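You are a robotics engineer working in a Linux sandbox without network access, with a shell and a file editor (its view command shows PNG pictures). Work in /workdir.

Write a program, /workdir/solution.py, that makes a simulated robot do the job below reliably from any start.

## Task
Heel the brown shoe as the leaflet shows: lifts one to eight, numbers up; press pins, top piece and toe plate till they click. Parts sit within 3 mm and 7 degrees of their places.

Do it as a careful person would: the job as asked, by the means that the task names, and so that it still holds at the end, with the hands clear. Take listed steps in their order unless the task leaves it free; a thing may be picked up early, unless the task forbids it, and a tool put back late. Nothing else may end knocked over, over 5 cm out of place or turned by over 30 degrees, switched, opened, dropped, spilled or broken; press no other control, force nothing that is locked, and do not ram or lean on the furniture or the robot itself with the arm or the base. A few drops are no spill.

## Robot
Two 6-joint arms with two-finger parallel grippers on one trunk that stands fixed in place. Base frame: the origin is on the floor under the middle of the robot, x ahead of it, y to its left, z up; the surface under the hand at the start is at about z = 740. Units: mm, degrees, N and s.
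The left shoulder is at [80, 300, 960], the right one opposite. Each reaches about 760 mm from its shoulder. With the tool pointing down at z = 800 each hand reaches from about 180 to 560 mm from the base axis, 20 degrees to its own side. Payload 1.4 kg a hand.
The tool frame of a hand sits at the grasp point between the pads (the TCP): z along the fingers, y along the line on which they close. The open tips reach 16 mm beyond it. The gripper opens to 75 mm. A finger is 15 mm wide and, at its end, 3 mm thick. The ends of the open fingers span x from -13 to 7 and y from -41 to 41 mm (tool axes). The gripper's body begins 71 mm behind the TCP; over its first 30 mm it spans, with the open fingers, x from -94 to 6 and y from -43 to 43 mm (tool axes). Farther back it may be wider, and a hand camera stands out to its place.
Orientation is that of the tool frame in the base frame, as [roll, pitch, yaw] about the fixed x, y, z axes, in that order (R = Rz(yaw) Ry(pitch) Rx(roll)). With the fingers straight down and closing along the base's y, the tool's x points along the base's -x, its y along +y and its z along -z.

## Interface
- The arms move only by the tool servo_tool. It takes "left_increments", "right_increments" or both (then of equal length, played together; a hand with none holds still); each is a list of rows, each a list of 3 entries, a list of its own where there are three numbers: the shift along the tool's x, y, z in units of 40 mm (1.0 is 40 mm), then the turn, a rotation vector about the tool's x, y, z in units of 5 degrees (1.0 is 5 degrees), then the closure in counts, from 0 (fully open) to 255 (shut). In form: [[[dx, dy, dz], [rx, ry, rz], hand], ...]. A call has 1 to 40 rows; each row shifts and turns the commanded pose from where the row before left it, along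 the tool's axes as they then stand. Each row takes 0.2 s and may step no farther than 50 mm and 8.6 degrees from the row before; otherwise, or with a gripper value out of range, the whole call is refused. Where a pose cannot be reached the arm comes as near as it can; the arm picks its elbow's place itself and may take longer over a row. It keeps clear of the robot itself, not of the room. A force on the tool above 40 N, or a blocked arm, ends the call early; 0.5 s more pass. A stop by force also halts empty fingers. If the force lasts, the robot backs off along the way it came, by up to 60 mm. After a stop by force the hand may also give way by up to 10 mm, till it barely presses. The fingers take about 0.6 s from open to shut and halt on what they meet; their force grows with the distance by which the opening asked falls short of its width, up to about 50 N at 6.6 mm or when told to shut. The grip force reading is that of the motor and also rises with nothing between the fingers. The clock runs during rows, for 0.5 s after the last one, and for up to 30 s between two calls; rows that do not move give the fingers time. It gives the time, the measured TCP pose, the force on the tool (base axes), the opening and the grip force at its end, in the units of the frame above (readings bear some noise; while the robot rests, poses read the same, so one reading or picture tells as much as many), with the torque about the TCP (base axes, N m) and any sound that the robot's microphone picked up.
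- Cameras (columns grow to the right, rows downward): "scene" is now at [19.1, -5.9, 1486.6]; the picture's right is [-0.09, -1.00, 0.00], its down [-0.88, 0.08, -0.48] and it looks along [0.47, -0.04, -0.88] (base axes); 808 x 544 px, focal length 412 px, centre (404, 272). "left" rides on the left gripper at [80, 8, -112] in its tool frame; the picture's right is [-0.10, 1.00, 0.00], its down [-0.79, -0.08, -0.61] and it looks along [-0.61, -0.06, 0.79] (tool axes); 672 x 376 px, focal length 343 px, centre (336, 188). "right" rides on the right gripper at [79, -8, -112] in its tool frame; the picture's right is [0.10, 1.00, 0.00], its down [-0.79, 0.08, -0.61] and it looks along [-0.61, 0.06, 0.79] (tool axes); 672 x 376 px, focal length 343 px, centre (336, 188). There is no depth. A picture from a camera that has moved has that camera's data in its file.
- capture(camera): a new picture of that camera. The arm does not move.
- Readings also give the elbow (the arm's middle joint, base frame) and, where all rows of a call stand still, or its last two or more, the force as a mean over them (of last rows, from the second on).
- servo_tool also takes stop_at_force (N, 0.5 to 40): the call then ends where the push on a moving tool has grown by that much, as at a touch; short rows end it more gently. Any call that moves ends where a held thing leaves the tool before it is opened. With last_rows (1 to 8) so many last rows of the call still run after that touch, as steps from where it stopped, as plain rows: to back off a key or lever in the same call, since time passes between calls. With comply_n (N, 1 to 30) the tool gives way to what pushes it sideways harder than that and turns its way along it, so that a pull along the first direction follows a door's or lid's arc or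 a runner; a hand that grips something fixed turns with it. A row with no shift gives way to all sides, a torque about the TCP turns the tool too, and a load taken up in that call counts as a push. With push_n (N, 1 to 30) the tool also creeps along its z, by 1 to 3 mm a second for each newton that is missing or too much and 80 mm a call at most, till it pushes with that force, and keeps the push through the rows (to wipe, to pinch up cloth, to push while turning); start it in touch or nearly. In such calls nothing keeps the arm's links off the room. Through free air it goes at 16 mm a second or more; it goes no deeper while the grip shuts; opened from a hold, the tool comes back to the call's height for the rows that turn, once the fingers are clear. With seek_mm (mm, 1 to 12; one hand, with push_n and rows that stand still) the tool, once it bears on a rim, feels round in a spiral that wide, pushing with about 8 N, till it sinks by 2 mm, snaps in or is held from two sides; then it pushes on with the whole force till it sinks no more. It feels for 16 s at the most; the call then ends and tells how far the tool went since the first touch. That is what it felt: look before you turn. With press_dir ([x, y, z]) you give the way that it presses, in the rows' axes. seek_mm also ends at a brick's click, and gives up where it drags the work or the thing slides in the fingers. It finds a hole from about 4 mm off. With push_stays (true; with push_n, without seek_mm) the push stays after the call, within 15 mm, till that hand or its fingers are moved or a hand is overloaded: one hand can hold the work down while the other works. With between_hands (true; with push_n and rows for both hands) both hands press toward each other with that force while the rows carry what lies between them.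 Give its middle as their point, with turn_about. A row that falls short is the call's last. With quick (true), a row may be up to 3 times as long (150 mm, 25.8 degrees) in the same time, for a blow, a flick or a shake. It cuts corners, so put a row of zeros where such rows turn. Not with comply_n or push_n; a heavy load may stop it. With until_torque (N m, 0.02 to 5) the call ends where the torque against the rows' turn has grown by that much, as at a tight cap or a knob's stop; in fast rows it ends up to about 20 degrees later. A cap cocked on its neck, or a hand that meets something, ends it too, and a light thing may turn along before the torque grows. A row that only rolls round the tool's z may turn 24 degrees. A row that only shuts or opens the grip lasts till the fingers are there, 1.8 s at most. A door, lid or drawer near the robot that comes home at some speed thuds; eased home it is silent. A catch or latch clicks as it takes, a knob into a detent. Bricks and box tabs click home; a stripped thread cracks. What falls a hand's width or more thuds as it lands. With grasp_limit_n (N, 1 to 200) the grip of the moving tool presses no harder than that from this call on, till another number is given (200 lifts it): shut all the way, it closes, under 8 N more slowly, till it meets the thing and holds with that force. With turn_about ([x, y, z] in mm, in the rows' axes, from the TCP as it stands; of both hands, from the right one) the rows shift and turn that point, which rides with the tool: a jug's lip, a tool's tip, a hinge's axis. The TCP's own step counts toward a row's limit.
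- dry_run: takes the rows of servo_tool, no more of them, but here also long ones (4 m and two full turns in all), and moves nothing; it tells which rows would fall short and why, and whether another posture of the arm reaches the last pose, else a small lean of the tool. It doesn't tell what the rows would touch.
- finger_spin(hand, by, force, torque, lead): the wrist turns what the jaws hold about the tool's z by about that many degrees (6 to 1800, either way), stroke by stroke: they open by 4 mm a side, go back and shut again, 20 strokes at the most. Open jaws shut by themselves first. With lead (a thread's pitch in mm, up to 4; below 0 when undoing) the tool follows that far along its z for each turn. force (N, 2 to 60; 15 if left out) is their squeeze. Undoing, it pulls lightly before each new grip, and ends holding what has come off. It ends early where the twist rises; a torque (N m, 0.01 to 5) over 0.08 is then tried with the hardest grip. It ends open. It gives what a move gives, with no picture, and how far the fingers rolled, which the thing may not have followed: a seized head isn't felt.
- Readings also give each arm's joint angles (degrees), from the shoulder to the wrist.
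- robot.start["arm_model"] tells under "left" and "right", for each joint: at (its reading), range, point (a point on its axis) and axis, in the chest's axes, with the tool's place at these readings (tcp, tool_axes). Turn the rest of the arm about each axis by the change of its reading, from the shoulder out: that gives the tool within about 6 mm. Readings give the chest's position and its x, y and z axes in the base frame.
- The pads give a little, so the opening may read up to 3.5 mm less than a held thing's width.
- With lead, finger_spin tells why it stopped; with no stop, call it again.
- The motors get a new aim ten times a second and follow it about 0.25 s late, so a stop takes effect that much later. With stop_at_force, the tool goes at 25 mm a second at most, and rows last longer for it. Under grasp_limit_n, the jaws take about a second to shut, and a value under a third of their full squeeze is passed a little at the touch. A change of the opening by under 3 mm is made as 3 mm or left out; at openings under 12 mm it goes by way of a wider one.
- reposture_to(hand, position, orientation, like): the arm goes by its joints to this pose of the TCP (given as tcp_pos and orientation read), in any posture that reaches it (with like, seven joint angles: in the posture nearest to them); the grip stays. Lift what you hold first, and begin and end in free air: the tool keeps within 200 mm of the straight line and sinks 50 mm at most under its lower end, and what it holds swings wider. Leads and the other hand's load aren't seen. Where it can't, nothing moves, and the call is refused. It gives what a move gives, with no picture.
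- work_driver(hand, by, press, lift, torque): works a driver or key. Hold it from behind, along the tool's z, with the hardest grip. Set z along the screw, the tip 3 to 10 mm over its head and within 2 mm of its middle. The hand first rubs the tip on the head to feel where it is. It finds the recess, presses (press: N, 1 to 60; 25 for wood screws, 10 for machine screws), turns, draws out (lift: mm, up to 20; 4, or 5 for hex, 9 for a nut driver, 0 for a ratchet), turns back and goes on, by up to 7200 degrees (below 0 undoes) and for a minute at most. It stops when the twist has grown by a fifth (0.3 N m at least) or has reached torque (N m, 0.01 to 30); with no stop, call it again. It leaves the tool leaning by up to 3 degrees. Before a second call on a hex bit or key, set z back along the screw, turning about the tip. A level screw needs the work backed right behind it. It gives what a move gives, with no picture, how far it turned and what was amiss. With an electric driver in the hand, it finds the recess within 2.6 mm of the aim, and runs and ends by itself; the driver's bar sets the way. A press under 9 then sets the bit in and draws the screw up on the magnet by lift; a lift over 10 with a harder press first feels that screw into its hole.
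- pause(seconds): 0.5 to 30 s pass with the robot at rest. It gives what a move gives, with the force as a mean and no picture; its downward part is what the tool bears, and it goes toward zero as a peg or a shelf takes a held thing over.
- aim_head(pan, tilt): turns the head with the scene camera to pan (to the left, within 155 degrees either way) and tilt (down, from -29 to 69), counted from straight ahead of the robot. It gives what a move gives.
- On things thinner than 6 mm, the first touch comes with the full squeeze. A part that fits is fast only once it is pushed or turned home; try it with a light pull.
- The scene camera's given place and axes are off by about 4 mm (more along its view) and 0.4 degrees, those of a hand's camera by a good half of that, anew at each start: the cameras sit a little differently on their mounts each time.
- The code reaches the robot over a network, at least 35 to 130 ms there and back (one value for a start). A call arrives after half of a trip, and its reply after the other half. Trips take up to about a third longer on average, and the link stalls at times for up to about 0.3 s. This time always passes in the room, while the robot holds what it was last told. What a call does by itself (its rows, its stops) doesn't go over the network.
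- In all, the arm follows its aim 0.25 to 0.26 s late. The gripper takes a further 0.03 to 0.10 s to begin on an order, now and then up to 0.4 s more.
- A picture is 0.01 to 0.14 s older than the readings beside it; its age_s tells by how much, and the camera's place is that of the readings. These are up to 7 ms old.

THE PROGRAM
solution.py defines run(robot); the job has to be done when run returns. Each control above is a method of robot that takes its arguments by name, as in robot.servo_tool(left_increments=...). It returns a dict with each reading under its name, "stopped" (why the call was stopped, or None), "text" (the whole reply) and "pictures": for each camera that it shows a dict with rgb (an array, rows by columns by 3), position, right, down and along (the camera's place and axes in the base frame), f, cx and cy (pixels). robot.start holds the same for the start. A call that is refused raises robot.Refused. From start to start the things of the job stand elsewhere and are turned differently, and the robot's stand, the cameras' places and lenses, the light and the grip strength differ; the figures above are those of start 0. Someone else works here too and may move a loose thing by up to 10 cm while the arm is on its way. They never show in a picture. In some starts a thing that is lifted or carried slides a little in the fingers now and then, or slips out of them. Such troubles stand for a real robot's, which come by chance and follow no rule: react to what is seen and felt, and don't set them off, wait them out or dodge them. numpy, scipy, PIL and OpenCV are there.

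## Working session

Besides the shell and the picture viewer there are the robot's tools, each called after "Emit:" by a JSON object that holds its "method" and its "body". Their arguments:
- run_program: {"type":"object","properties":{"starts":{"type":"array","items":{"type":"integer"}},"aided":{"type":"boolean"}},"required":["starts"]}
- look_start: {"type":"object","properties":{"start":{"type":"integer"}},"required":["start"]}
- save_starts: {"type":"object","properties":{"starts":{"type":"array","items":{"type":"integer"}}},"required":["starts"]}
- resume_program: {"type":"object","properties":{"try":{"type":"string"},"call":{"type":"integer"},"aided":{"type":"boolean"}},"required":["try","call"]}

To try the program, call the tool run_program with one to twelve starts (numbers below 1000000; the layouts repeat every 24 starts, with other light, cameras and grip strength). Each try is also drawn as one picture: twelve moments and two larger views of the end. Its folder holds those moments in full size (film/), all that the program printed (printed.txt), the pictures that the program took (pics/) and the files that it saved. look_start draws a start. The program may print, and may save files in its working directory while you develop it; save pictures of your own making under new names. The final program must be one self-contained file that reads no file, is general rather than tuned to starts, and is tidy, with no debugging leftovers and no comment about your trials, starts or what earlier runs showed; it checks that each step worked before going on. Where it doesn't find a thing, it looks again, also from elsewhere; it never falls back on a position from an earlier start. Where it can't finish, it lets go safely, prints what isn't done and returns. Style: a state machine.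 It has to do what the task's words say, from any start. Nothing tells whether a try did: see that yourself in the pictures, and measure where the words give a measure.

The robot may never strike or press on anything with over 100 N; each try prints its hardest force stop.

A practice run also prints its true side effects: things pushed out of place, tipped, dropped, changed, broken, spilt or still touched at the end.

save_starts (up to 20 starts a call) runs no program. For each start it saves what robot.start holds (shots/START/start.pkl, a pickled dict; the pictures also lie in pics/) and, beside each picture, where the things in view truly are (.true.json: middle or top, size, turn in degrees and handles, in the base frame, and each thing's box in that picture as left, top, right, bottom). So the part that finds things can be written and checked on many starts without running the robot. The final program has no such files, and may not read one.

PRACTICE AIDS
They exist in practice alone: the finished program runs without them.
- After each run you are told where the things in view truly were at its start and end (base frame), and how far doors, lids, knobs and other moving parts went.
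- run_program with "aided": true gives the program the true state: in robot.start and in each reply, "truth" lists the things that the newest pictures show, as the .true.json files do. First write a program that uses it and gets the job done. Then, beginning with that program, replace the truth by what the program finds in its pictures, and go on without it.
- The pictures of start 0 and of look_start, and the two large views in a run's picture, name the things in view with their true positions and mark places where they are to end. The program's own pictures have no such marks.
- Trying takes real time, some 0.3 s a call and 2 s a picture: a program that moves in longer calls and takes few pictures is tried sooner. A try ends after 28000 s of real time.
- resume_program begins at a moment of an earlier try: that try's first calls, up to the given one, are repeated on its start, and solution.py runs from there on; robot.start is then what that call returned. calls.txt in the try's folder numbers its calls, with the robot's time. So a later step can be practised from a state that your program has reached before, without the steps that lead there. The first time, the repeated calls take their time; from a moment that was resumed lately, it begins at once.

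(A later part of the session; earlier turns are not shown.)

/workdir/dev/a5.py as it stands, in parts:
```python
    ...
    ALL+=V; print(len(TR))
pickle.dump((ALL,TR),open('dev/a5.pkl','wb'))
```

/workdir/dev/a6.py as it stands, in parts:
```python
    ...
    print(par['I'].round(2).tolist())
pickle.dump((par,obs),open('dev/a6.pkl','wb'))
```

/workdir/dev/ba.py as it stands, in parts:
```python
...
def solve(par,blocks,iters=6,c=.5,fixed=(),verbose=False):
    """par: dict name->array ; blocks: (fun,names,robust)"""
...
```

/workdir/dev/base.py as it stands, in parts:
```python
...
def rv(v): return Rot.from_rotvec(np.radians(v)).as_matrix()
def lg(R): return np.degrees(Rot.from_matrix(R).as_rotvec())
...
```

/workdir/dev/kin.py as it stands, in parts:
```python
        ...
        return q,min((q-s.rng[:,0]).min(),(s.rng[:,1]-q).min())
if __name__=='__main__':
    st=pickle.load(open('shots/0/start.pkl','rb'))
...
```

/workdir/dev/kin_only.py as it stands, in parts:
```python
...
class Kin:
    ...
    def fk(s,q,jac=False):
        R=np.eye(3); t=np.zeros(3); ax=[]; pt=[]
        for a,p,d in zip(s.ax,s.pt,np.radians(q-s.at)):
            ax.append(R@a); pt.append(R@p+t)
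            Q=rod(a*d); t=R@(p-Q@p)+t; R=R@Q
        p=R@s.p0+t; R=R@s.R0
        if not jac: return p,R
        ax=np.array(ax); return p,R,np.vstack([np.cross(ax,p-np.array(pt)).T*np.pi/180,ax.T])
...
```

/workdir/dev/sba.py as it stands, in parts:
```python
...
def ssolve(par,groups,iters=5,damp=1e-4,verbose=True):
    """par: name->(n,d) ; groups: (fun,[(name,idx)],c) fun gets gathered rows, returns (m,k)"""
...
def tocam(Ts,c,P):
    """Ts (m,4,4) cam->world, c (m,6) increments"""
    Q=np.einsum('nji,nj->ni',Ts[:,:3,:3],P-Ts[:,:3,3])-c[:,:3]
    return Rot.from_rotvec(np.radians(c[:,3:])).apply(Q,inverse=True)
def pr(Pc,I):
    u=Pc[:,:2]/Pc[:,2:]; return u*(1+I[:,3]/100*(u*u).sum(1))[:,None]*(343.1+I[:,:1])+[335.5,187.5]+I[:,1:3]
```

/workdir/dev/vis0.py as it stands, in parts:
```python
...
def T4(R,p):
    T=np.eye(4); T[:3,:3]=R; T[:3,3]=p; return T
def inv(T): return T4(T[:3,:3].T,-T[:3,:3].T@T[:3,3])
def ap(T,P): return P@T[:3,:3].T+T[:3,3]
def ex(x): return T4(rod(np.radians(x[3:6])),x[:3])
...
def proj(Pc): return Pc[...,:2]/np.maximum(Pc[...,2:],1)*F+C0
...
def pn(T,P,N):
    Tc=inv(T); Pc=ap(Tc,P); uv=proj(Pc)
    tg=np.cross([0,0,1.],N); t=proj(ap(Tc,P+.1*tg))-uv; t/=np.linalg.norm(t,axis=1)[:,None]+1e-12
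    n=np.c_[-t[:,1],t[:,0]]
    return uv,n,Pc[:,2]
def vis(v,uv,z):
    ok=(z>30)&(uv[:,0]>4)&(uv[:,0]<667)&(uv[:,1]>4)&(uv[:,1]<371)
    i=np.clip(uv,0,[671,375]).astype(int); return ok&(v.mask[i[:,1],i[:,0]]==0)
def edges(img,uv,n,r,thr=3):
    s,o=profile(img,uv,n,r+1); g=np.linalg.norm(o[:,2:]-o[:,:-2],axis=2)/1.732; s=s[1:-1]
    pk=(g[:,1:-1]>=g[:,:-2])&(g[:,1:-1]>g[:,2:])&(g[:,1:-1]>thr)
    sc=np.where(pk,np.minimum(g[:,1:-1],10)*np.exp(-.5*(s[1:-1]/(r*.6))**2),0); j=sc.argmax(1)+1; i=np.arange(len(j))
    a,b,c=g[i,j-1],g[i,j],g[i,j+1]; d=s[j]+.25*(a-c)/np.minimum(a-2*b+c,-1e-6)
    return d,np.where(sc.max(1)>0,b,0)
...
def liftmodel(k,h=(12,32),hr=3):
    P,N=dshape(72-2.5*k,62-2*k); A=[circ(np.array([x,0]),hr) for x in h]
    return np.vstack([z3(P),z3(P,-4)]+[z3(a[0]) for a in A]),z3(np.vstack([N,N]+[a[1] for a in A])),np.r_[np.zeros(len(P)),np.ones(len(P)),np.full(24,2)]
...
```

```bash
cd /workdir; cat > dev/a7.py <<'EOF'
from vis0 import *
from sba import *
V,TR=pickle.load(open('dev/a5.pkl','rb')); par,obs=pickle.load(open('dev/a6.pkl','rb'))
ci=obs[:,0].astype(int); pi=obs[:,1].astype(int); uv=obs[:,2:]
del par['I']; par['c']*=0
BR={1:(540,270),2:(425,-315),3:(425,165),4:(540,-420),5:(540,165),6:(425,270),7:(425,-420),8:(540,-315)}
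par['lp']=np.zeros((8,6)); par['b']=np.zeros((12,1)); par['L']=np.zeros((8,1))
for r,c in ((4,10),(3,2),(2,.6),(2,.4),(2,.4)):
    for v,d in zip(V,par['c']): v.T=v.T@ex(d)
    par['c']*=0; Ts=np.array([v.T for v in V]); E=[]
    for i,v in enumerate(V):
        if getattr(v,'frac',0)<.75 and (c>1 or (ci==i).sum()<15): continue
        img=v.img
        for k in BR:
            P,N,K=liftmodel(k,(12,34)); T=T4(rv([0,0,90]),[*BR[k],762]); Pw=ap(T@ex(par['lp'][k-1]),P); Nw=N@T[:3,:3].T
            u,n,z=pn(v.T,Pw,Nw); ok=vis(v,u,z)&(z<300); w=v.T[:3,3]-Pw; fac=(w*Nw).sum(1)/np.linalg.norm(w,axis=1); ok&=(K!=1)|(fac>.4); ok&=(K!=0)|(fac<0)|(fac>.4)
            if ok.sum()<5: continue
            d,g=edges(img,u[ok],n[ok],r); j=np.where(ok)[0][g>0]; m=u[j]+d[g>0,None]*n[j]
            E.append(np.c_[np.full(len(j),i),np.full(len(j),k-1),(k%2)*6+K[j]*2+(fac[j]>0),P[j],N[j],m,n[j],np.tile(T[:3,3],(len(j),1))])
    E=np.vstack(E); ei,ek,eb=E[:,:3].T.astype(int); R90=rv([0,0,90])
    def ef(c,lp,b,L):
        P=E[:,3:6]+b*E[:,6:9]; P[:,0]+=L[:,0]*((E[:,6]>1e-6)&(eb%6<4)); P=(Rot.from_rotvec(np.radians(lp[:,3:])).apply(P)+lp[:,:3])@R90.T+E[:,13:16]
        return ((proj(tocam(Ts[ei],c,P))-E[:,9:11])*E[:,11:13]).sum(1)*.5
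    ssolve(par,[(lambda c,X:proj(tocam(Ts[ci],c,X))-uv,[('c',ci),('X',pi)],c),(ef,[('c',ei),('lp',ek),('b',eb),('L',ek)],.15),(lambda c:c*[.05,.05,.05,.2,.2,.2],[('c',np.arange(len(V)))],None),(lambda l:l*[10,10,10,1,1,1],[('lp',np.arange(8))],None)],3)
print(par['lp'],par['b'].reshape(2,3,2),par['L'].T)
for v,d in zip(V,par['c']): v.T=v.T@ex(d)
for i,v in enumerate(V): v.good=(ci==i).sum()>20 or (ei==i).sum()>150
pickle.dump((V,par,obs,E),open('dev/a7.pkl','wb'))
EOF
cat > dev/a8.py <<'EOF'
from vis0 import *
V=pickle.load(open(sys.argv[1],'rb'))[0]
for name,pri in [('joint+baseT',[.1]*6+[.2]*3+[2]*3+[.02]*3+[100]*3+[100]*3),('joint+baseT+sag',[.1]*6+[.2]*3+[2]*3+[.02]*3+[100]*3+[.1]*3)]:
 print(name)
 for run in ['004_start0','004_start14']:
  st=pickle.load(open('shots/%s/start.pkl'%run.split('start')[1],'rb'))
  for s in('left','right'):
    K=Kin(st,s); W=[v for v in V if v.side==s and v.good and v.run==run]
    for v in W: v.lev=K.fk(v.qq,True)[2][2,1:4]/7
    def pred(v,x):
        q=v.qq+x[:6]; q[1:4]+=x[18:21]*v.lev
        p,R=K.fk(q); X=inv(v.tool)@v.T0@ex(x[6:12]); B=T4(np.eye(3),K.pt[0]); A=B@ex(x[12:18])@inv(B)@T4(R,p); E=v.T@inv(X)
        return np.r_[E[:3,3]-A[:3,3],lg(E[:3,:3]@A[:3,:3].T)]
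    o=least_squares(lambda x:np.r_[np.ravel([pred(v,x)*[1,1,1,3,3,3] for v in W]),x*pri],np.zeros(21),loss='soft_l1'); print(run,s,o.x); print('   ',o.fun[:-21].reshape(-1,6).std(0)/[1,1,1,3,3,3])
    if s=='right' and '14' in run and 'sag' in name:
        for v in W: print(v.qq,pred(v,o.x),np.linalg.solve(K.fk(v.qq,True)[2],pred(v,o.x)))
EOF
time python3 dev/a7.py; python3 dev/a8.py dev/a7.pkl
```

```text
[0.208, 0.306, 0.07, 0.132] 5454.279146129301
[0.167, 0.17, 0.023, 0.172] 1387.4053785693104
[0.129, 0.124, 0.015, 0.18] 498.18056100968164
[0.114, 0.106, 0.01, 0.157] 340.1935248057347
[0.11, 0.102, 0.005, 0.141] 329.8720903803622
[[-0.02 -0.02  0.01  0.14 -0.07 -0.05]
 [-0.02  0.02 -0.    0.87  0.14  0.16]
 [ 0.01 -0.01  0.    0.13  0.26 -0.01]
 [ 0.01 -0.01  0.    0.28  0.5  -0.4 ]
 [ 0.01  0.01 -0.01  0.36 -0.02 -0.14]
 [-0.    0.02 -0.    0.03  0.19  0.12]
 [ 0.01  0.02 -0.02  1.17  0.47  0.15]
 [-0.   -0.03  0.02 -0.48 -0.19 -0.35]] [[[-0.14  0.12]
  [ 0.   -0.21]
  [-0.08  0.02]]

 [[-0.07  0.08]
  [ 0.    0.05]
  [ 0.12  0.12]]] [[ 0.28 -0.05 -0.36 -0.28 -0.37 -0.21 -0.64 -0.8 ]]
joint+baseT
004_start0 left [-0.14  1.14  0.82  0.06 -0.57  1.47 -1.68 -4.01  0.52  0.    0.37  0.36  8.55  3.19 11.8   0.01 -0.    0.   -0.   -0.   -0.  ]
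    [1.72 1.38 3.34 1.   0.96 0.49]
004_start0 right [-0.47  0.93  0.23  5.31 -0.45  2.43  1.28  1.91 -3.21 -0.14 -0.12 -0.09 28.07 -1.25 -5.39  0.    0.   -0.   -0.    0.   -0.  ]
    [2.56 1.94 2.85 0.52 0.8  0.2 ]
004_start14 left [ -0.79   0.18  -0.76  -2.44  -1.05  -1.77  -2.34  -2.41  -0.97  -0.47   0.23   0.23 -13.55  -2.93  -3.42   0.    -0.     0.    -0.    -0.    -0.  ]
    [1.08 1.39 2.47 0.4  0.46 0.15]
004_start14 right [ 0.06  0.35 -0.35  1.36  0.16  1.68  0.96  0.66 -7.16 -0.1  -0.16 -0.16  7.57 -0.51 -3.64  0.   -0.    0.    0.    0.   -0.  ]
    [1.72 1.22 1.47 0.44 0.74 0.27]
joint+baseT+sag
004_start0 left [-0.14 -2.95  1.76 -0.46 -0.47  1.44 -1.53 -3.08  3.22  0.66  0.33  0.33  8.47  2.52  7.74  0.    0.    0.   -2.25 -0.72 -0.74]
    [1.34 1.51 2.67 0.99 0.68 0.5 ]
004_start0 right [-0.48 -0.13  2.06  5.98 -0.43  2.43  1.04  1.73 -3.48 -0.18 -0.1  -0.09 28.93 -0.84 -7.82  0.    0.   -0.   -0.97  3.86 -3.42]
    [2.42 1.75 2.55 0.53 0.83 0.2 ]
004_start14 left [ -0.62  -1.25  -0.04  -2.76  -0.76  -1.61  -1.8   -4.36   1.99  -0.2    0.05   0.06 -13.44  -2.59  -0.78   0.    -0.     0.    -0.87   0.19  -2.16]
    [1.02 1.22 2.33 0.39 0.4  0.14]
004_start14 right [ 0.15  1.    0.08  1.62  0.26  1.76  0.34 -1.86 -6.17 -0.33 -0.07 -0.07  8.01 -0.43 -0.45  0.   -0.    0.    0.24  1.41 -2.81]
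    [1.73 1.11 1.38 0.42 0.75 0.27]
[-4.6  44.47 69.48 65.36 89.84 -4.61] [ 1.71  1.13 -0.81  0.44  0.84  0.21] [ 0.04  1.43 -2.17  1.61 -0.37 -0.16]
[-11.87  46.85  67.65  64.87  89.66  27.93] [ 2.28 -0.13 -0.56  0.35  1.46  0.08] [ 0.03  2.34 -3.8   2.96 -0.05 -0.05]
[  0.43  43.8   75.26  57.   104.57   1.05] [-0.04 -1.17 -1.58  0.54  1.01 -0.17] [-0.36  1.11 -1.54  1.4  -0.56 -0.16]
[  0.84  45.09  71.32  62.93  89.86 -38.16] [ 0.99 -0.11 -1.93  0.52  1.01 -0.1 ] [-0.22  1.44 -2.01  1.57 -0.54 -0.12]
[ -6.62  18.27 122.4   20.13  87.95  -6.16] [0.86 0.95 0.38 0.52 0.74 0.55] [-0.07  0.63 -1.14  1.32 -0.61 -0.44]
[ 1.57 42.26 89.   48.23 89.51  1.66] [-0.77 -0.91  1.65  0.14 -0.9  -0.23] [-0.19 -1.16  1.48 -1.23 -0.12  0.04]
[-12.11  44.44  85.36  49.63  89.78 -11.62] [ 1.36  1.74 -1.84 -0.4   0.45  0.23] [ 0.47  0.72 -0.76  0.4   0.48  0.24]
[-10.42  60.59  53.63  55.48  88.54 -10.16] [-0.99 -0.36 -0.27 -1.54 -1.24 -0.94] [ 0.35 -2.4   4.72 -3.84  1.5   1.04]
[ 1.28 59.54 58.2  53.15 89.78  1.16] [-1.02 -0.42  0.61  0.1  -1.02 -0.24] [-0.08 -1.68  3.08 -2.42 -0.06  0.17]
[-5.6  26.23 77.61 76.36 90.02 -5.5 ] [ 2.45  0.57 -0.58  0.32  0.78  0.22] [ 0.04  1.39 -1.77  1.18 -0.24 -0.18]
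[-5.56 26.14 77.69 76.57 90.04 -5.47] [ 2.31  0.11 -0.83  0.4   0.8   0.23] [-0.06  1.4  -1.71  1.15 -0.32 -0.29]
[13.97 41.82 47.81 81.95 91.35 13.71] [-0.79 -0.53  0.67 -0.   -0.39 -0.14] [-0.01 -0.88  1.34 -0.84  0.11  0.11]
[13.6  48.24 42.61 79.77 92.05 13.41] [-0.92  1.5   1.37  0.01  0.02  0.06] [ 0.2  -0.05 -0.22  0.3   0.01  0.14]
[15.02 26.48 83.54 41.71 97.23 13.54] [-1.25 -0.9   0.66  0.   -0.2  -0.28] [-0.03 -0.5   0.65 -0.32  0.16  0.2 ]
[ 15.72  47.07  45.87  77.95  85.59 -28.4 ] [ 1.76 -1.29  3.75  0.    0.44 -0.1 ] [-0.26  1.57 -3.66  2.53 -0.15 -0.14]
[ 19.91  46.25  42.61  82.63  74.28 -63.88] [-2.41  0.2   0.78 -0.14 -0.78 -0.32] [ 0.28 -2.26  3.88 -2.45  0.48  0.55]
[ 14.02  42.53  55.35  73.11 100.78  47.34] [-2.13  2.5  -2.11 -0.41 -0.93 -0.22] [ 0.6  -1.61  3.26 -2.31  0.74  0.73]
[21.48 49.7  36.76 76.51 96.81 21.16] [ 2.38 -1.98  1.36 -0.04 -0.08 -0.12] [-0.3   0.87 -1.91  0.96  0.01 -0.18]
[ 26.9   50.02  29.03  75.51 101.63  24.11] [ 2.04 -0.75 -0.23 -0.12  0.2  -0.03] [-0.18  1.79 -3.38  1.79 -0.05 -0.15]
[28.66 45.03 50.98 60.09 90.   -0.68] [ 0.67 -1.15 -1.46 -0.3  -0.47 -0.16] [ 0.02 -0.46  1.2  -1.    0.52 -0.03]
[35.09 46.55 47.69 56.49 85.42 -8.12] [-0.07  0.37 -0.94 -0.32 -0.67 -0.11] [ 0.26 -0.59  1.36 -1.13  0.74  0.01]
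[28.25 35.51 53.17 82.44 94.41 27.38] [-0.57  1.23  1.33 -0.06 -0.05  0.1 ] [ 0.21  0.14 -0.54  0.4   0.09  0.1 ]
[23.72 23.92 83.09 73.82 90.4  23.71] [-3.57 -0.55 -0.17  0.   -0.67  0.1 ] [ 0.27 -1.4   1.91 -1.12  0.27  0.18]
[ 17.81  23.11 108.48  40.65  86.21  16.13] [-0.7   1.97  2.01 -0.12 -0.76  0.16] [ 0.51 -0.79  0.58 -0.49  0.39  0.3 ]
[32.58 21.65 83.05 74.9  89.54 32.18] [-2.96  0.17  0.22  0.09 -0.55  0.13] [ 0.38 -1.05  1.31 -0.78  0.22  0.25]
real	0m7.304s
user	0m7.593s
sys	0m0.424s
```

```bash
cd /workdir; cat > dev/a9.py <<'EOF'
from vis0 import *
from sba import *
V,par,obs,E=pickle.load(open('dev/a7.pkl','rb'))
ci=obs[:,0].astype(int); pi=obs[:,1].astype(int); uv=obs[:,2:]
par['c']*=0; par['I']=np.zeros((1,5)); par['k']=np.zeros((4,21))
BR={1:(540,270),2:(425,-315),3:(425,165),4:(540,-420),5:(540,165),6:(425,270),7:(425,-420),8:(540,-315)}
cam=np.array([2*('14' in v.run)+(v.side=='right') for v in V]); nv=len(V)
KK=[Kin(pickle.load(open(f'shots/{s}/start.pkl','rb')),a) for s in(0,14) for a in('left','right')]
AX=np.array([KK[c].ax for c in cam]);PT=np.array([KK[c].pt for c in cam]);Q=np.array([v.qq-KK[c].at for v,c in zip(V,cam)])
H0=np.array([T4(KK[c].R0,KK[c].p0) for c in cam]); X0=np.array([inv(v.tool)@v.T0 for v in V]); JJ=np.array([KK[c].fk(v.qq,True)[2] for v,c in zip(V,cam)]); LEV=JJ[:,2,:]/7
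def exv(x):
    T=np.tile(np.eye(4),(len(x),1,1)); T[:,:3,:3]=Rot.from_rotvec(np.radians(x[:,3:])).as_matrix(); T[:,:3,3]=x[:,:3]; return T
def kres(c,k):
    q=Q+k[:,:6]+LEV*k[:,15:21]; T=np.tile(np.eye(4),(nv,1,1)); T[:,:3,3]=k[:,12:15]
    for j in range(6):
        A=exv(np.c_[PT[:,j],AX[:,j]*q[:,j:j+1]]); A[:,:3,3]-=np.einsum('nij,nj->ni',A[:,:3,:3],PT[:,j]); T=T@A
    A=T@H0; Ee=Ts@exv(c)@np.linalg.inv(X0@exv(k[:,6:12]))
    return np.c_[Ee[:,:3,3]-A[:,:3,3],np.degrees(Rot.from_matrix(Ee[:,:3,:3]@A[:,:3,:3].transpose(0,2,1)).as_rotvec())]
def pj(Pc,I): return (pr(Pc,I)-C0)*np.c_[np.ones(len(I)),1+I[:,4]/100]+C0
for r,c,wk in ((4,2,1),(3,2,1),(3,1,1),(3,1,.5),(2,.6,.5),(2,.4,.3),(2,.4,.3),(2,.4,.3)):
    for v,d in zip(V,par['c']): v.T=v.T@ex(d)
    par['c']*=0; Ts=np.array([v.T for v in V]); E=[]
    for i,v in enumerate(V):
        if getattr(v,'frac',0)<.75 and c>1: continue
        img=v.img
        for k in BR:
            P,N,K=liftmodel(k,(12,34)); T=T4(rv([0,0,90]),[*BR[k],762]); Pw=ap(T@ex(par['lp'][k-1]),P); Nw=N@T[:3,:3].T
            u,n,z=pn(v.T,Pw,Nw); ok=vis(v,u,z)&(z<450); w=v.T[:3,3]-Pw; fac=(w*Nw).sum(1)/np.linalg.norm(w,axis=1); big=fac*4*F/np.maximum(z,1)>4; ok&=(K!=1)|big; ok&=(K!=0)|(fac<0)|big; ok&=(K!=2)|(z<230)
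            if ok.sum()<5: continue
            d,g=edges(img,u[ok],n[ok],r); j=np.where(ok)[0][g>0]; m=u[j]+d[g>0,None]*n[j]
            E.append(np.c_[np.full(len(j),i),np.full(len(j),k-1),(k%2)*6+K[j]*2+(fac[j]>0),P[j],N[j],m,n[j],np.tile(T[:3,3],(len(j),1))])
    E=np.vstack(E); ei,ek,eb=E[:,:3].T.astype(int); R90=rv([0,0,90])
    def ef(c,lp,b,L,I):
        P=E[:,3:6]+b*E[:,6:9]; P[:,0]+=L[:,0]*((E[:,6]>1e-6)&(eb%6<4)); P=(Rot.from_rotvec(np.radians(lp[:,3:])).apply(P)+lp[:,:3])@R90.T+E[:,13:16]
        return ((pj(tocam(Ts[ei],c,P),I)-E[:,9:11])*E[:,11:13]).sum(1)*.5
    ssolve(par,[(lambda c,X,I:pj(tocam(Ts[ci],c,X),I)-uv,[('c',ci),('X',pi),('I',ci*0)],c),(ef,[('c',ei),('lp',ek),('b',eb),('L',ek),('I',ei*0)],.15),
      (lambda c,k:kres(c,k)*[1,1,1,4,4,4]*wk,[('c',np.arange(nv)),('k',cam)],5*wk),(lambda k:k*([.1]*6+[.2]*3+[2]*3+[.02]*3+[.2]*6)*wk,[('k',np.arange(4))],None),(lambda l:l*[1,1,1,1,1,1],[('lp',np.arange(8))],None)],4)
    print(par['I'])
print(par['lp'],par['b'].reshape(2,3,2),par['L'].T,par['k'])
R=kres(par['c'],par['k'][cam])
for c in range(4): print(R[cam==c].std(0))
for i,v in enumerate(V):
    v.good=(ci==i).sum()>20 or (ei==i).sum()>150
    if cam[i]==3 and v.good: print(v.qq,R[i],np.linalg.solve(JJ[i],R[i]))
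for v,d in zip(V,par['c']): v.T=v.T@ex(d)
pickle.dump((V,par,obs,E),open('dev/a9.pkl','wb'))
EOF
time python3 dev/a9.py
```

```text
[0.156, 0.111, 0.264, 0.135, 0.328] 1646.3153500792123
[[ 0.06  0.33  0.36 -0.2  -0.1 ]]
[0.152, 0.109, 0.245, 0.133, 0.286] 1560.1999821006343
[[-0.04  0.34  0.19 -0.2  -0.08]]
[0.139, 0.117, 0.252, 0.126, 0.326] 1114.880320500525
[[ 0.04  0.11  0.36 -0.17 -0.15]]
[0.13, 0.087, 0.171, 0.053, 0.291] 873.8270422358532
[[ 0.34 -0.01  0.24 -0.12 -0.09]]
[0.121, 0.077, 0.165, 0.058, 0.263] 599.9596966354513
[[ 0.25 -0.11  0.12 -0.12 -0.06]]
[0.109, 0.072, 0.112, 0.04, 0.186] 401.3763676871109
[[ 0.42 -0.25  0.08 -0.08 -0.03]]
[0.107, 0.071, 0.113, 0.042, 0.185] 399.8764721014164
[[ 0.46 -0.28  0.09 -0.08 -0.04]]
[0.106, 0.07, 0.115, 0.043, 0.184] 398.7993262113993
[[ 0.45 -0.29  0.09 -0.08 -0.04]]
[[ 0.2  -0.13 -0.69  0.58  0.13  0.01]
 [-0.23  0.01  0.45  0.53  0.21  0.07]
 [ 0.24  0.02  0.3   0.52  0.06  0.08]
 [-0.22  0.04 -0.11  0.61  0.19  0.  ]
 [ 0.27  0.04 -0.46  0.72  0.06 -0.01]
 [ 0.29  0.06  0.12  0.28  0.14  0.14]
 [-0.38  0.13  0.88  0.46  0.41  0.03]
 [-0.18 -0.17 -0.49  0.44  0.15  0.09]] [[[ 0.   -0.05]
  [ 0.   -0.13]
  [ 0.04 -0.02]]

 [[-0.04  0.07]
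  [ 0.    0.06]
  [ 0.1   0.08]]] [[ 0.37 -0.06 -0.3  -0.36 -0.34 -0.31 -0.64 -0.55]] [[ -0.07  -0.53   0.45   1.42  -0.18   1.47  -1.22  -0.88  -0.63   0.22   0.13   0.14   8.72   3.03   0.79   0.    -0.44   0.09  -2.13  -1.14  -0.  ]
 [ -0.46  -1.64   1.86   5.26  -0.35   2.41  -0.35  -0.19  -1.    -0.08  -0.11  -0.06  23.28   0.86  -6.03   0.    -1.29   2.62  -3.1    0.85  -1.49]
 [ -0.36  -0.88   0.67  -3.23  -0.77  -1.34  -1.33  -3.34   0.75  -0.27  -0.02  -0.01 -10.44  -0.55   2.58   0.    -0.78   0.29  -1.75   0.65  -1.6 ]
 [ -0.19  -0.83   0.96   0.89   0.05   1.5    1.77  -1.77  -4.46  -0.25  -0.28  -0.26   8.79   0.67   1.87   0.    -0.71   0.49  -1.7    0.11  -2.24]]
[0.42 0.65 0.33 0.1  0.13 0.13]
[1.54 1.12 2.17 0.23 0.38 0.17]
[0.86 0.96 1.86 0.28 0.28 0.13]
[0.55 0.78 0.5  0.14 0.13 0.13]
[-4.6  44.47 69.48 65.36 89.84 -4.61] [ 0.67  0.98 -0.01  0.13 -0.16  0.11] [ 0.09 -0.02  0.01 -0.14 -0.15 -0.02]
[-4.91 40.08 85.17 40.4  88.8  -4.67] [ 0.22  0.63 -0.1   0.07 -0.05  0.13] [ 0.06  0.    0.03 -0.07 -0.09 -0.06]
[ -5.12  32.88 100.68  17.44  87.42  -4.65] [ 0.48  0.92  0.64  0.   -0.23  0.17] [ 0.1  -0.13  0.14 -0.23 -0.06 -0.05]
[-11.87  46.85  67.65  64.87  89.66  27.93] [ 0.54 -0.04  0.63  0.15 -0.06  0.08] [-0.04  0.09 -0.29  0.18 -0.16 -0.12]
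[  0.84  45.09  71.32  62.93  89.86 -38.16] [ 0.85 -0.85 -0.18  0.16 -0.   -0.27] [-0.19  0.24 -0.4   0.15 -0.15  0.08]
[ -6.62  18.27 122.4   20.13  87.95  -6.16] [ 0.3   0.48  0.31 -0.04 -0.09  0.03] [ 0.1  -0.06  0.02 -0.05  0.05  0.06]
[ 1.57 42.26 89.   48.23 89.51  1.66] [ 0.55 -1.38  0.13  0.03  0.02 -0.24] [-0.23  0.11 -0.22  0.14 -0.03  0.02]
[-12.11  44.44  85.36  49.63  89.78 -11.62] [ 0.89  0.17  0.07  0.11 -0.09 -0.02] [-0.    0.1  -0.22  0.05 -0.12  0.01]
[-10.42  60.59  53.63  55.48  88.54 -10.16] [-0.45 -1.57  0.23  0.09 -0.14 -0.14] [-0.23 -0.24  0.4  -0.28 -0.13 -0.06]
[ 1.28 59.54 58.2  53.15 89.78  1.16] [-0.53 -0.3  -0.4   0.09 -0.04 -0.08] [-0.07 -0.18  0.45 -0.3  -0.08  0.03]
[-5.61 26.32 77.14 76.34 89.98 -5.52] [ 0.27 -0.04 -0.57  0.13 -0.04  0.11] [-0.05  0.03  0.07 -0.14 -0.13 -0.15]
[-5.6  26.23 77.61 76.36 90.02 -5.5 ] [-0.19  0.71 -0.24  0.03 -0.03  0.05] [ 0.09 -0.09  0.18 -0.11 -0.04  0.04]
[-5.56 26.19 77.66 76.65 90.05 -5.47] [ 0.07  0.54 -0.42  0.04 -0.09  0.05] [ 0.07 -0.08  0.2  -0.2  -0.04  0.02]
[-5.56 26.14 77.69 76.57 90.04 -5.47] [-0.24  0.51 -0.39  0.06  0.02  0.05] [ 0.05 -0.04  0.15 -0.08 -0.05  0.  ]
[13.97 41.82 47.81 81.95 91.35 13.71] [-0.24 -0.46 -0.11 -0.01 -0.01 -0.08] [-0.05 -0.15  0.28 -0.14  0.02  0.03]
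[13.6  48.24 42.61 79.77 92.05 13.41] [-1.03  1.56  0.22  0.03  0.24  0.12] [ 0.18  0.17 -0.36  0.42 -0.08  0.07]
[15.02 26.48 83.54 41.71 97.23 13.54] [-0.17 -0.46  0.62  0.11 -0.06 -0.12] [-0.08 -0.15  0.1  -0.03 -0.06  0.08]
[ 15.72  47.07  45.87  77.95  85.59 -28.4 ] [ 0.53 -1.17  0.14 -0.14  0.02 -0.11] [-0.11  0.2  -0.38  0.24  0.13 -0.02]
[ 19.91  46.25  42.61  82.63  74.28 -63.88] [-0.07 -0.18 -0.07 -0.25 -0.05 -0.17] [ 0.08 -0.04  0.07 -0.06  0.29  0.22]
[ 14.02  42.53  55.35  73.11 100.78  47.34] [-0.73  1.53  0.1  -0.01 -0.01  0.16] [ 0.21 -0.11  0.17 -0.06  0.02  0.05]
[21.48 49.7  36.76 76.51 96.81 21.16] [ 0.59 -1.42  0.57 -0.01 -0.05 -0.08] [-0.17 -0.   -0.12  0.07  0.   -0.09]
[ 26.9   50.02  29.03  75.51 101.63  24.11] [-0.21 -0.44 -0.58 -0.02  0.31  0.06] [-0.08  0.49 -0.87  0.65 -0.17 -0.08]
[28.66 45.03 50.98 60.09 90.   -0.68] [ 0.77 -1.1  -0.56 -0.17 -0.   -0.07] [-0.1   0.15 -0.15  0.08  0.12 -0.09]
[35.09 46.55 47.69 56.49 85.42 -8.12] [-0.21  0.31  0.53 -0.19 -0.16 -0.02] [ 0.13 -0.   -0.12  0.1   0.29  0.01]
[28.25 35.51 53.17 82.44 94.41 27.38] [-0.95  1.28 -0.14 -0.12  0.1   0.2 ] [ 0.24  0.13 -0.18  0.2   0.06  0.03]
[23.72 23.92 83.09 73.82 90.4  23.71] [-0.8   0.64 -0.1  -0.32  0.13  0.08] [ 0.25  0.13 -0.14  0.25  0.24  0.18]
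[ 24.23   9.85 148.56 -10.54 103.03  20.33] [ 0.43 -0.41  1.04  0.03 -0.16 -0.11] [-0.08 -0.26  0.04  0.06  0.05  0.01]
[ 22.78  18.67 125.75  26.03  86.39 -21.6 ] [-0.17  0.43 -0.33 -0.28 -0.01  0.14] [ 0.24  0.12 -0.07  0.04  0.27  0.05]
[ 40.69  15.46 125.17  16.54 108.39  36.67] [-0.42 -0.25 -0.3  -0.11 -0.09 -0.02] [ 0.09 -0.03  0.14 -0.08  0.18  0.05]
[32.58 21.65 83.05 74.9  89.54 32.18] [-1.1   1.26 -0.38 -0.22 -0.05  0.14] [0.36 0.03 0.03 0.01 0.21 0.23]
real	0m30.462s
user	0m30.584s
sys	0m0.827s
```

```bash
cd /workdir; cat > dev/a10.py <<'EOF'
from vis0 import *
V,par,obs,E=pickle.load(open('dev/a9.pkl','rb'))
X=par['X']; print(X[(abs(X[:,0]-500)<55)&(X[:,1]>-230)&(X[:,1]<80)&(X[:,2]>850)])
print(X[(abs(X[:,0]-345)<40)&(X[:,1]>-230)&(X[:,1]<80)])
def rect(v,zf,x0,x1,y0,y1,s):
    Y,X=np.meshgrid(np.arange(y0,y1,1/s),np.arange(x0,x1,1/s)); Pc=ap(inv(v.T),np.dstack([X,Y,zf(Y)])); uv=proj(Pc).astype(np.float32)
    return cv2.remap(v.rgb[...,::-1].copy(),uv[...,0],uv[...,1],cv2.INTER_CUBIC),cv2.remap(1-v.mask,uv[...,0],uv[...,1],0)*(Pc[...,2]>20)*(Pc[...,2]<260)
def mos(zf,x0,x1,y0,y1,s,minz):
    A=0;W=1e-6
    for v in V:
        if v.e['tag']=='mid' and v.T[2,3]>minz:
            a,w=rect(v,zf,x0,x1,y0,y1,s); A=A+a*w[...,None].astype(float); W=W+w[...,None]
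    im=(A/W).astype(np.uint8)
    for y in range(y0,y1,10):
        for x in range(x0,x1,10): cv2.circle(im,((y-y0)*s,(x-x0)*s),1,(0,255,0),-1)
        if y%20==0: cv2.putText(im,str(y),((y-y0)*s,12),0,.4,(0,255,255))
    return im
if __name__=='__main__':
  cv2.imwrite('v/a.png',np.vstack([mos(lambda y:y*0+908,440,560,-230,80,5,950),mos(lambda y:y*0+872,440,560,-230,80,5,950),mos(lambda y:np.where(y<-160,761,765.5),300,390,-230,80,5,800)]))
EOF
python3 dev/a10.py
```

```text
[[ 494.03 -174.46  853.33]
 [ 494.27  -36.36  961.89]
 [ 505.75 -190.88  894.27]
 [ 466.82   12.63  868.74]
 [ 465.91   16.42  864.86]
 [ 464.41   12.75  850.55]
 [ 501.12    5.59  871.21]]
[[ 355.47 -208.19  759.65]
 [ 345.33  -72.41  752.95]
 [ 357.57  -47.09  766.05]
 [ 358.32 -128.53  765.46]
 [ 358.41   21.04  755.06]
 [ 333.11   10.41  765.82]
 [ 341.79 -226.11  748.86]
 [ 331.41   21.7   765.33]
 [ 361.34 -206.83  762.49]
 [ 358.22   28.28  766.4 ]
 [ 363.97  -79.55  856.23]
 [ 357.08 -126.66  765.01]
 [ 365.72    7.08  760.03]
 [ 357.8    12.14  762.87]]
```

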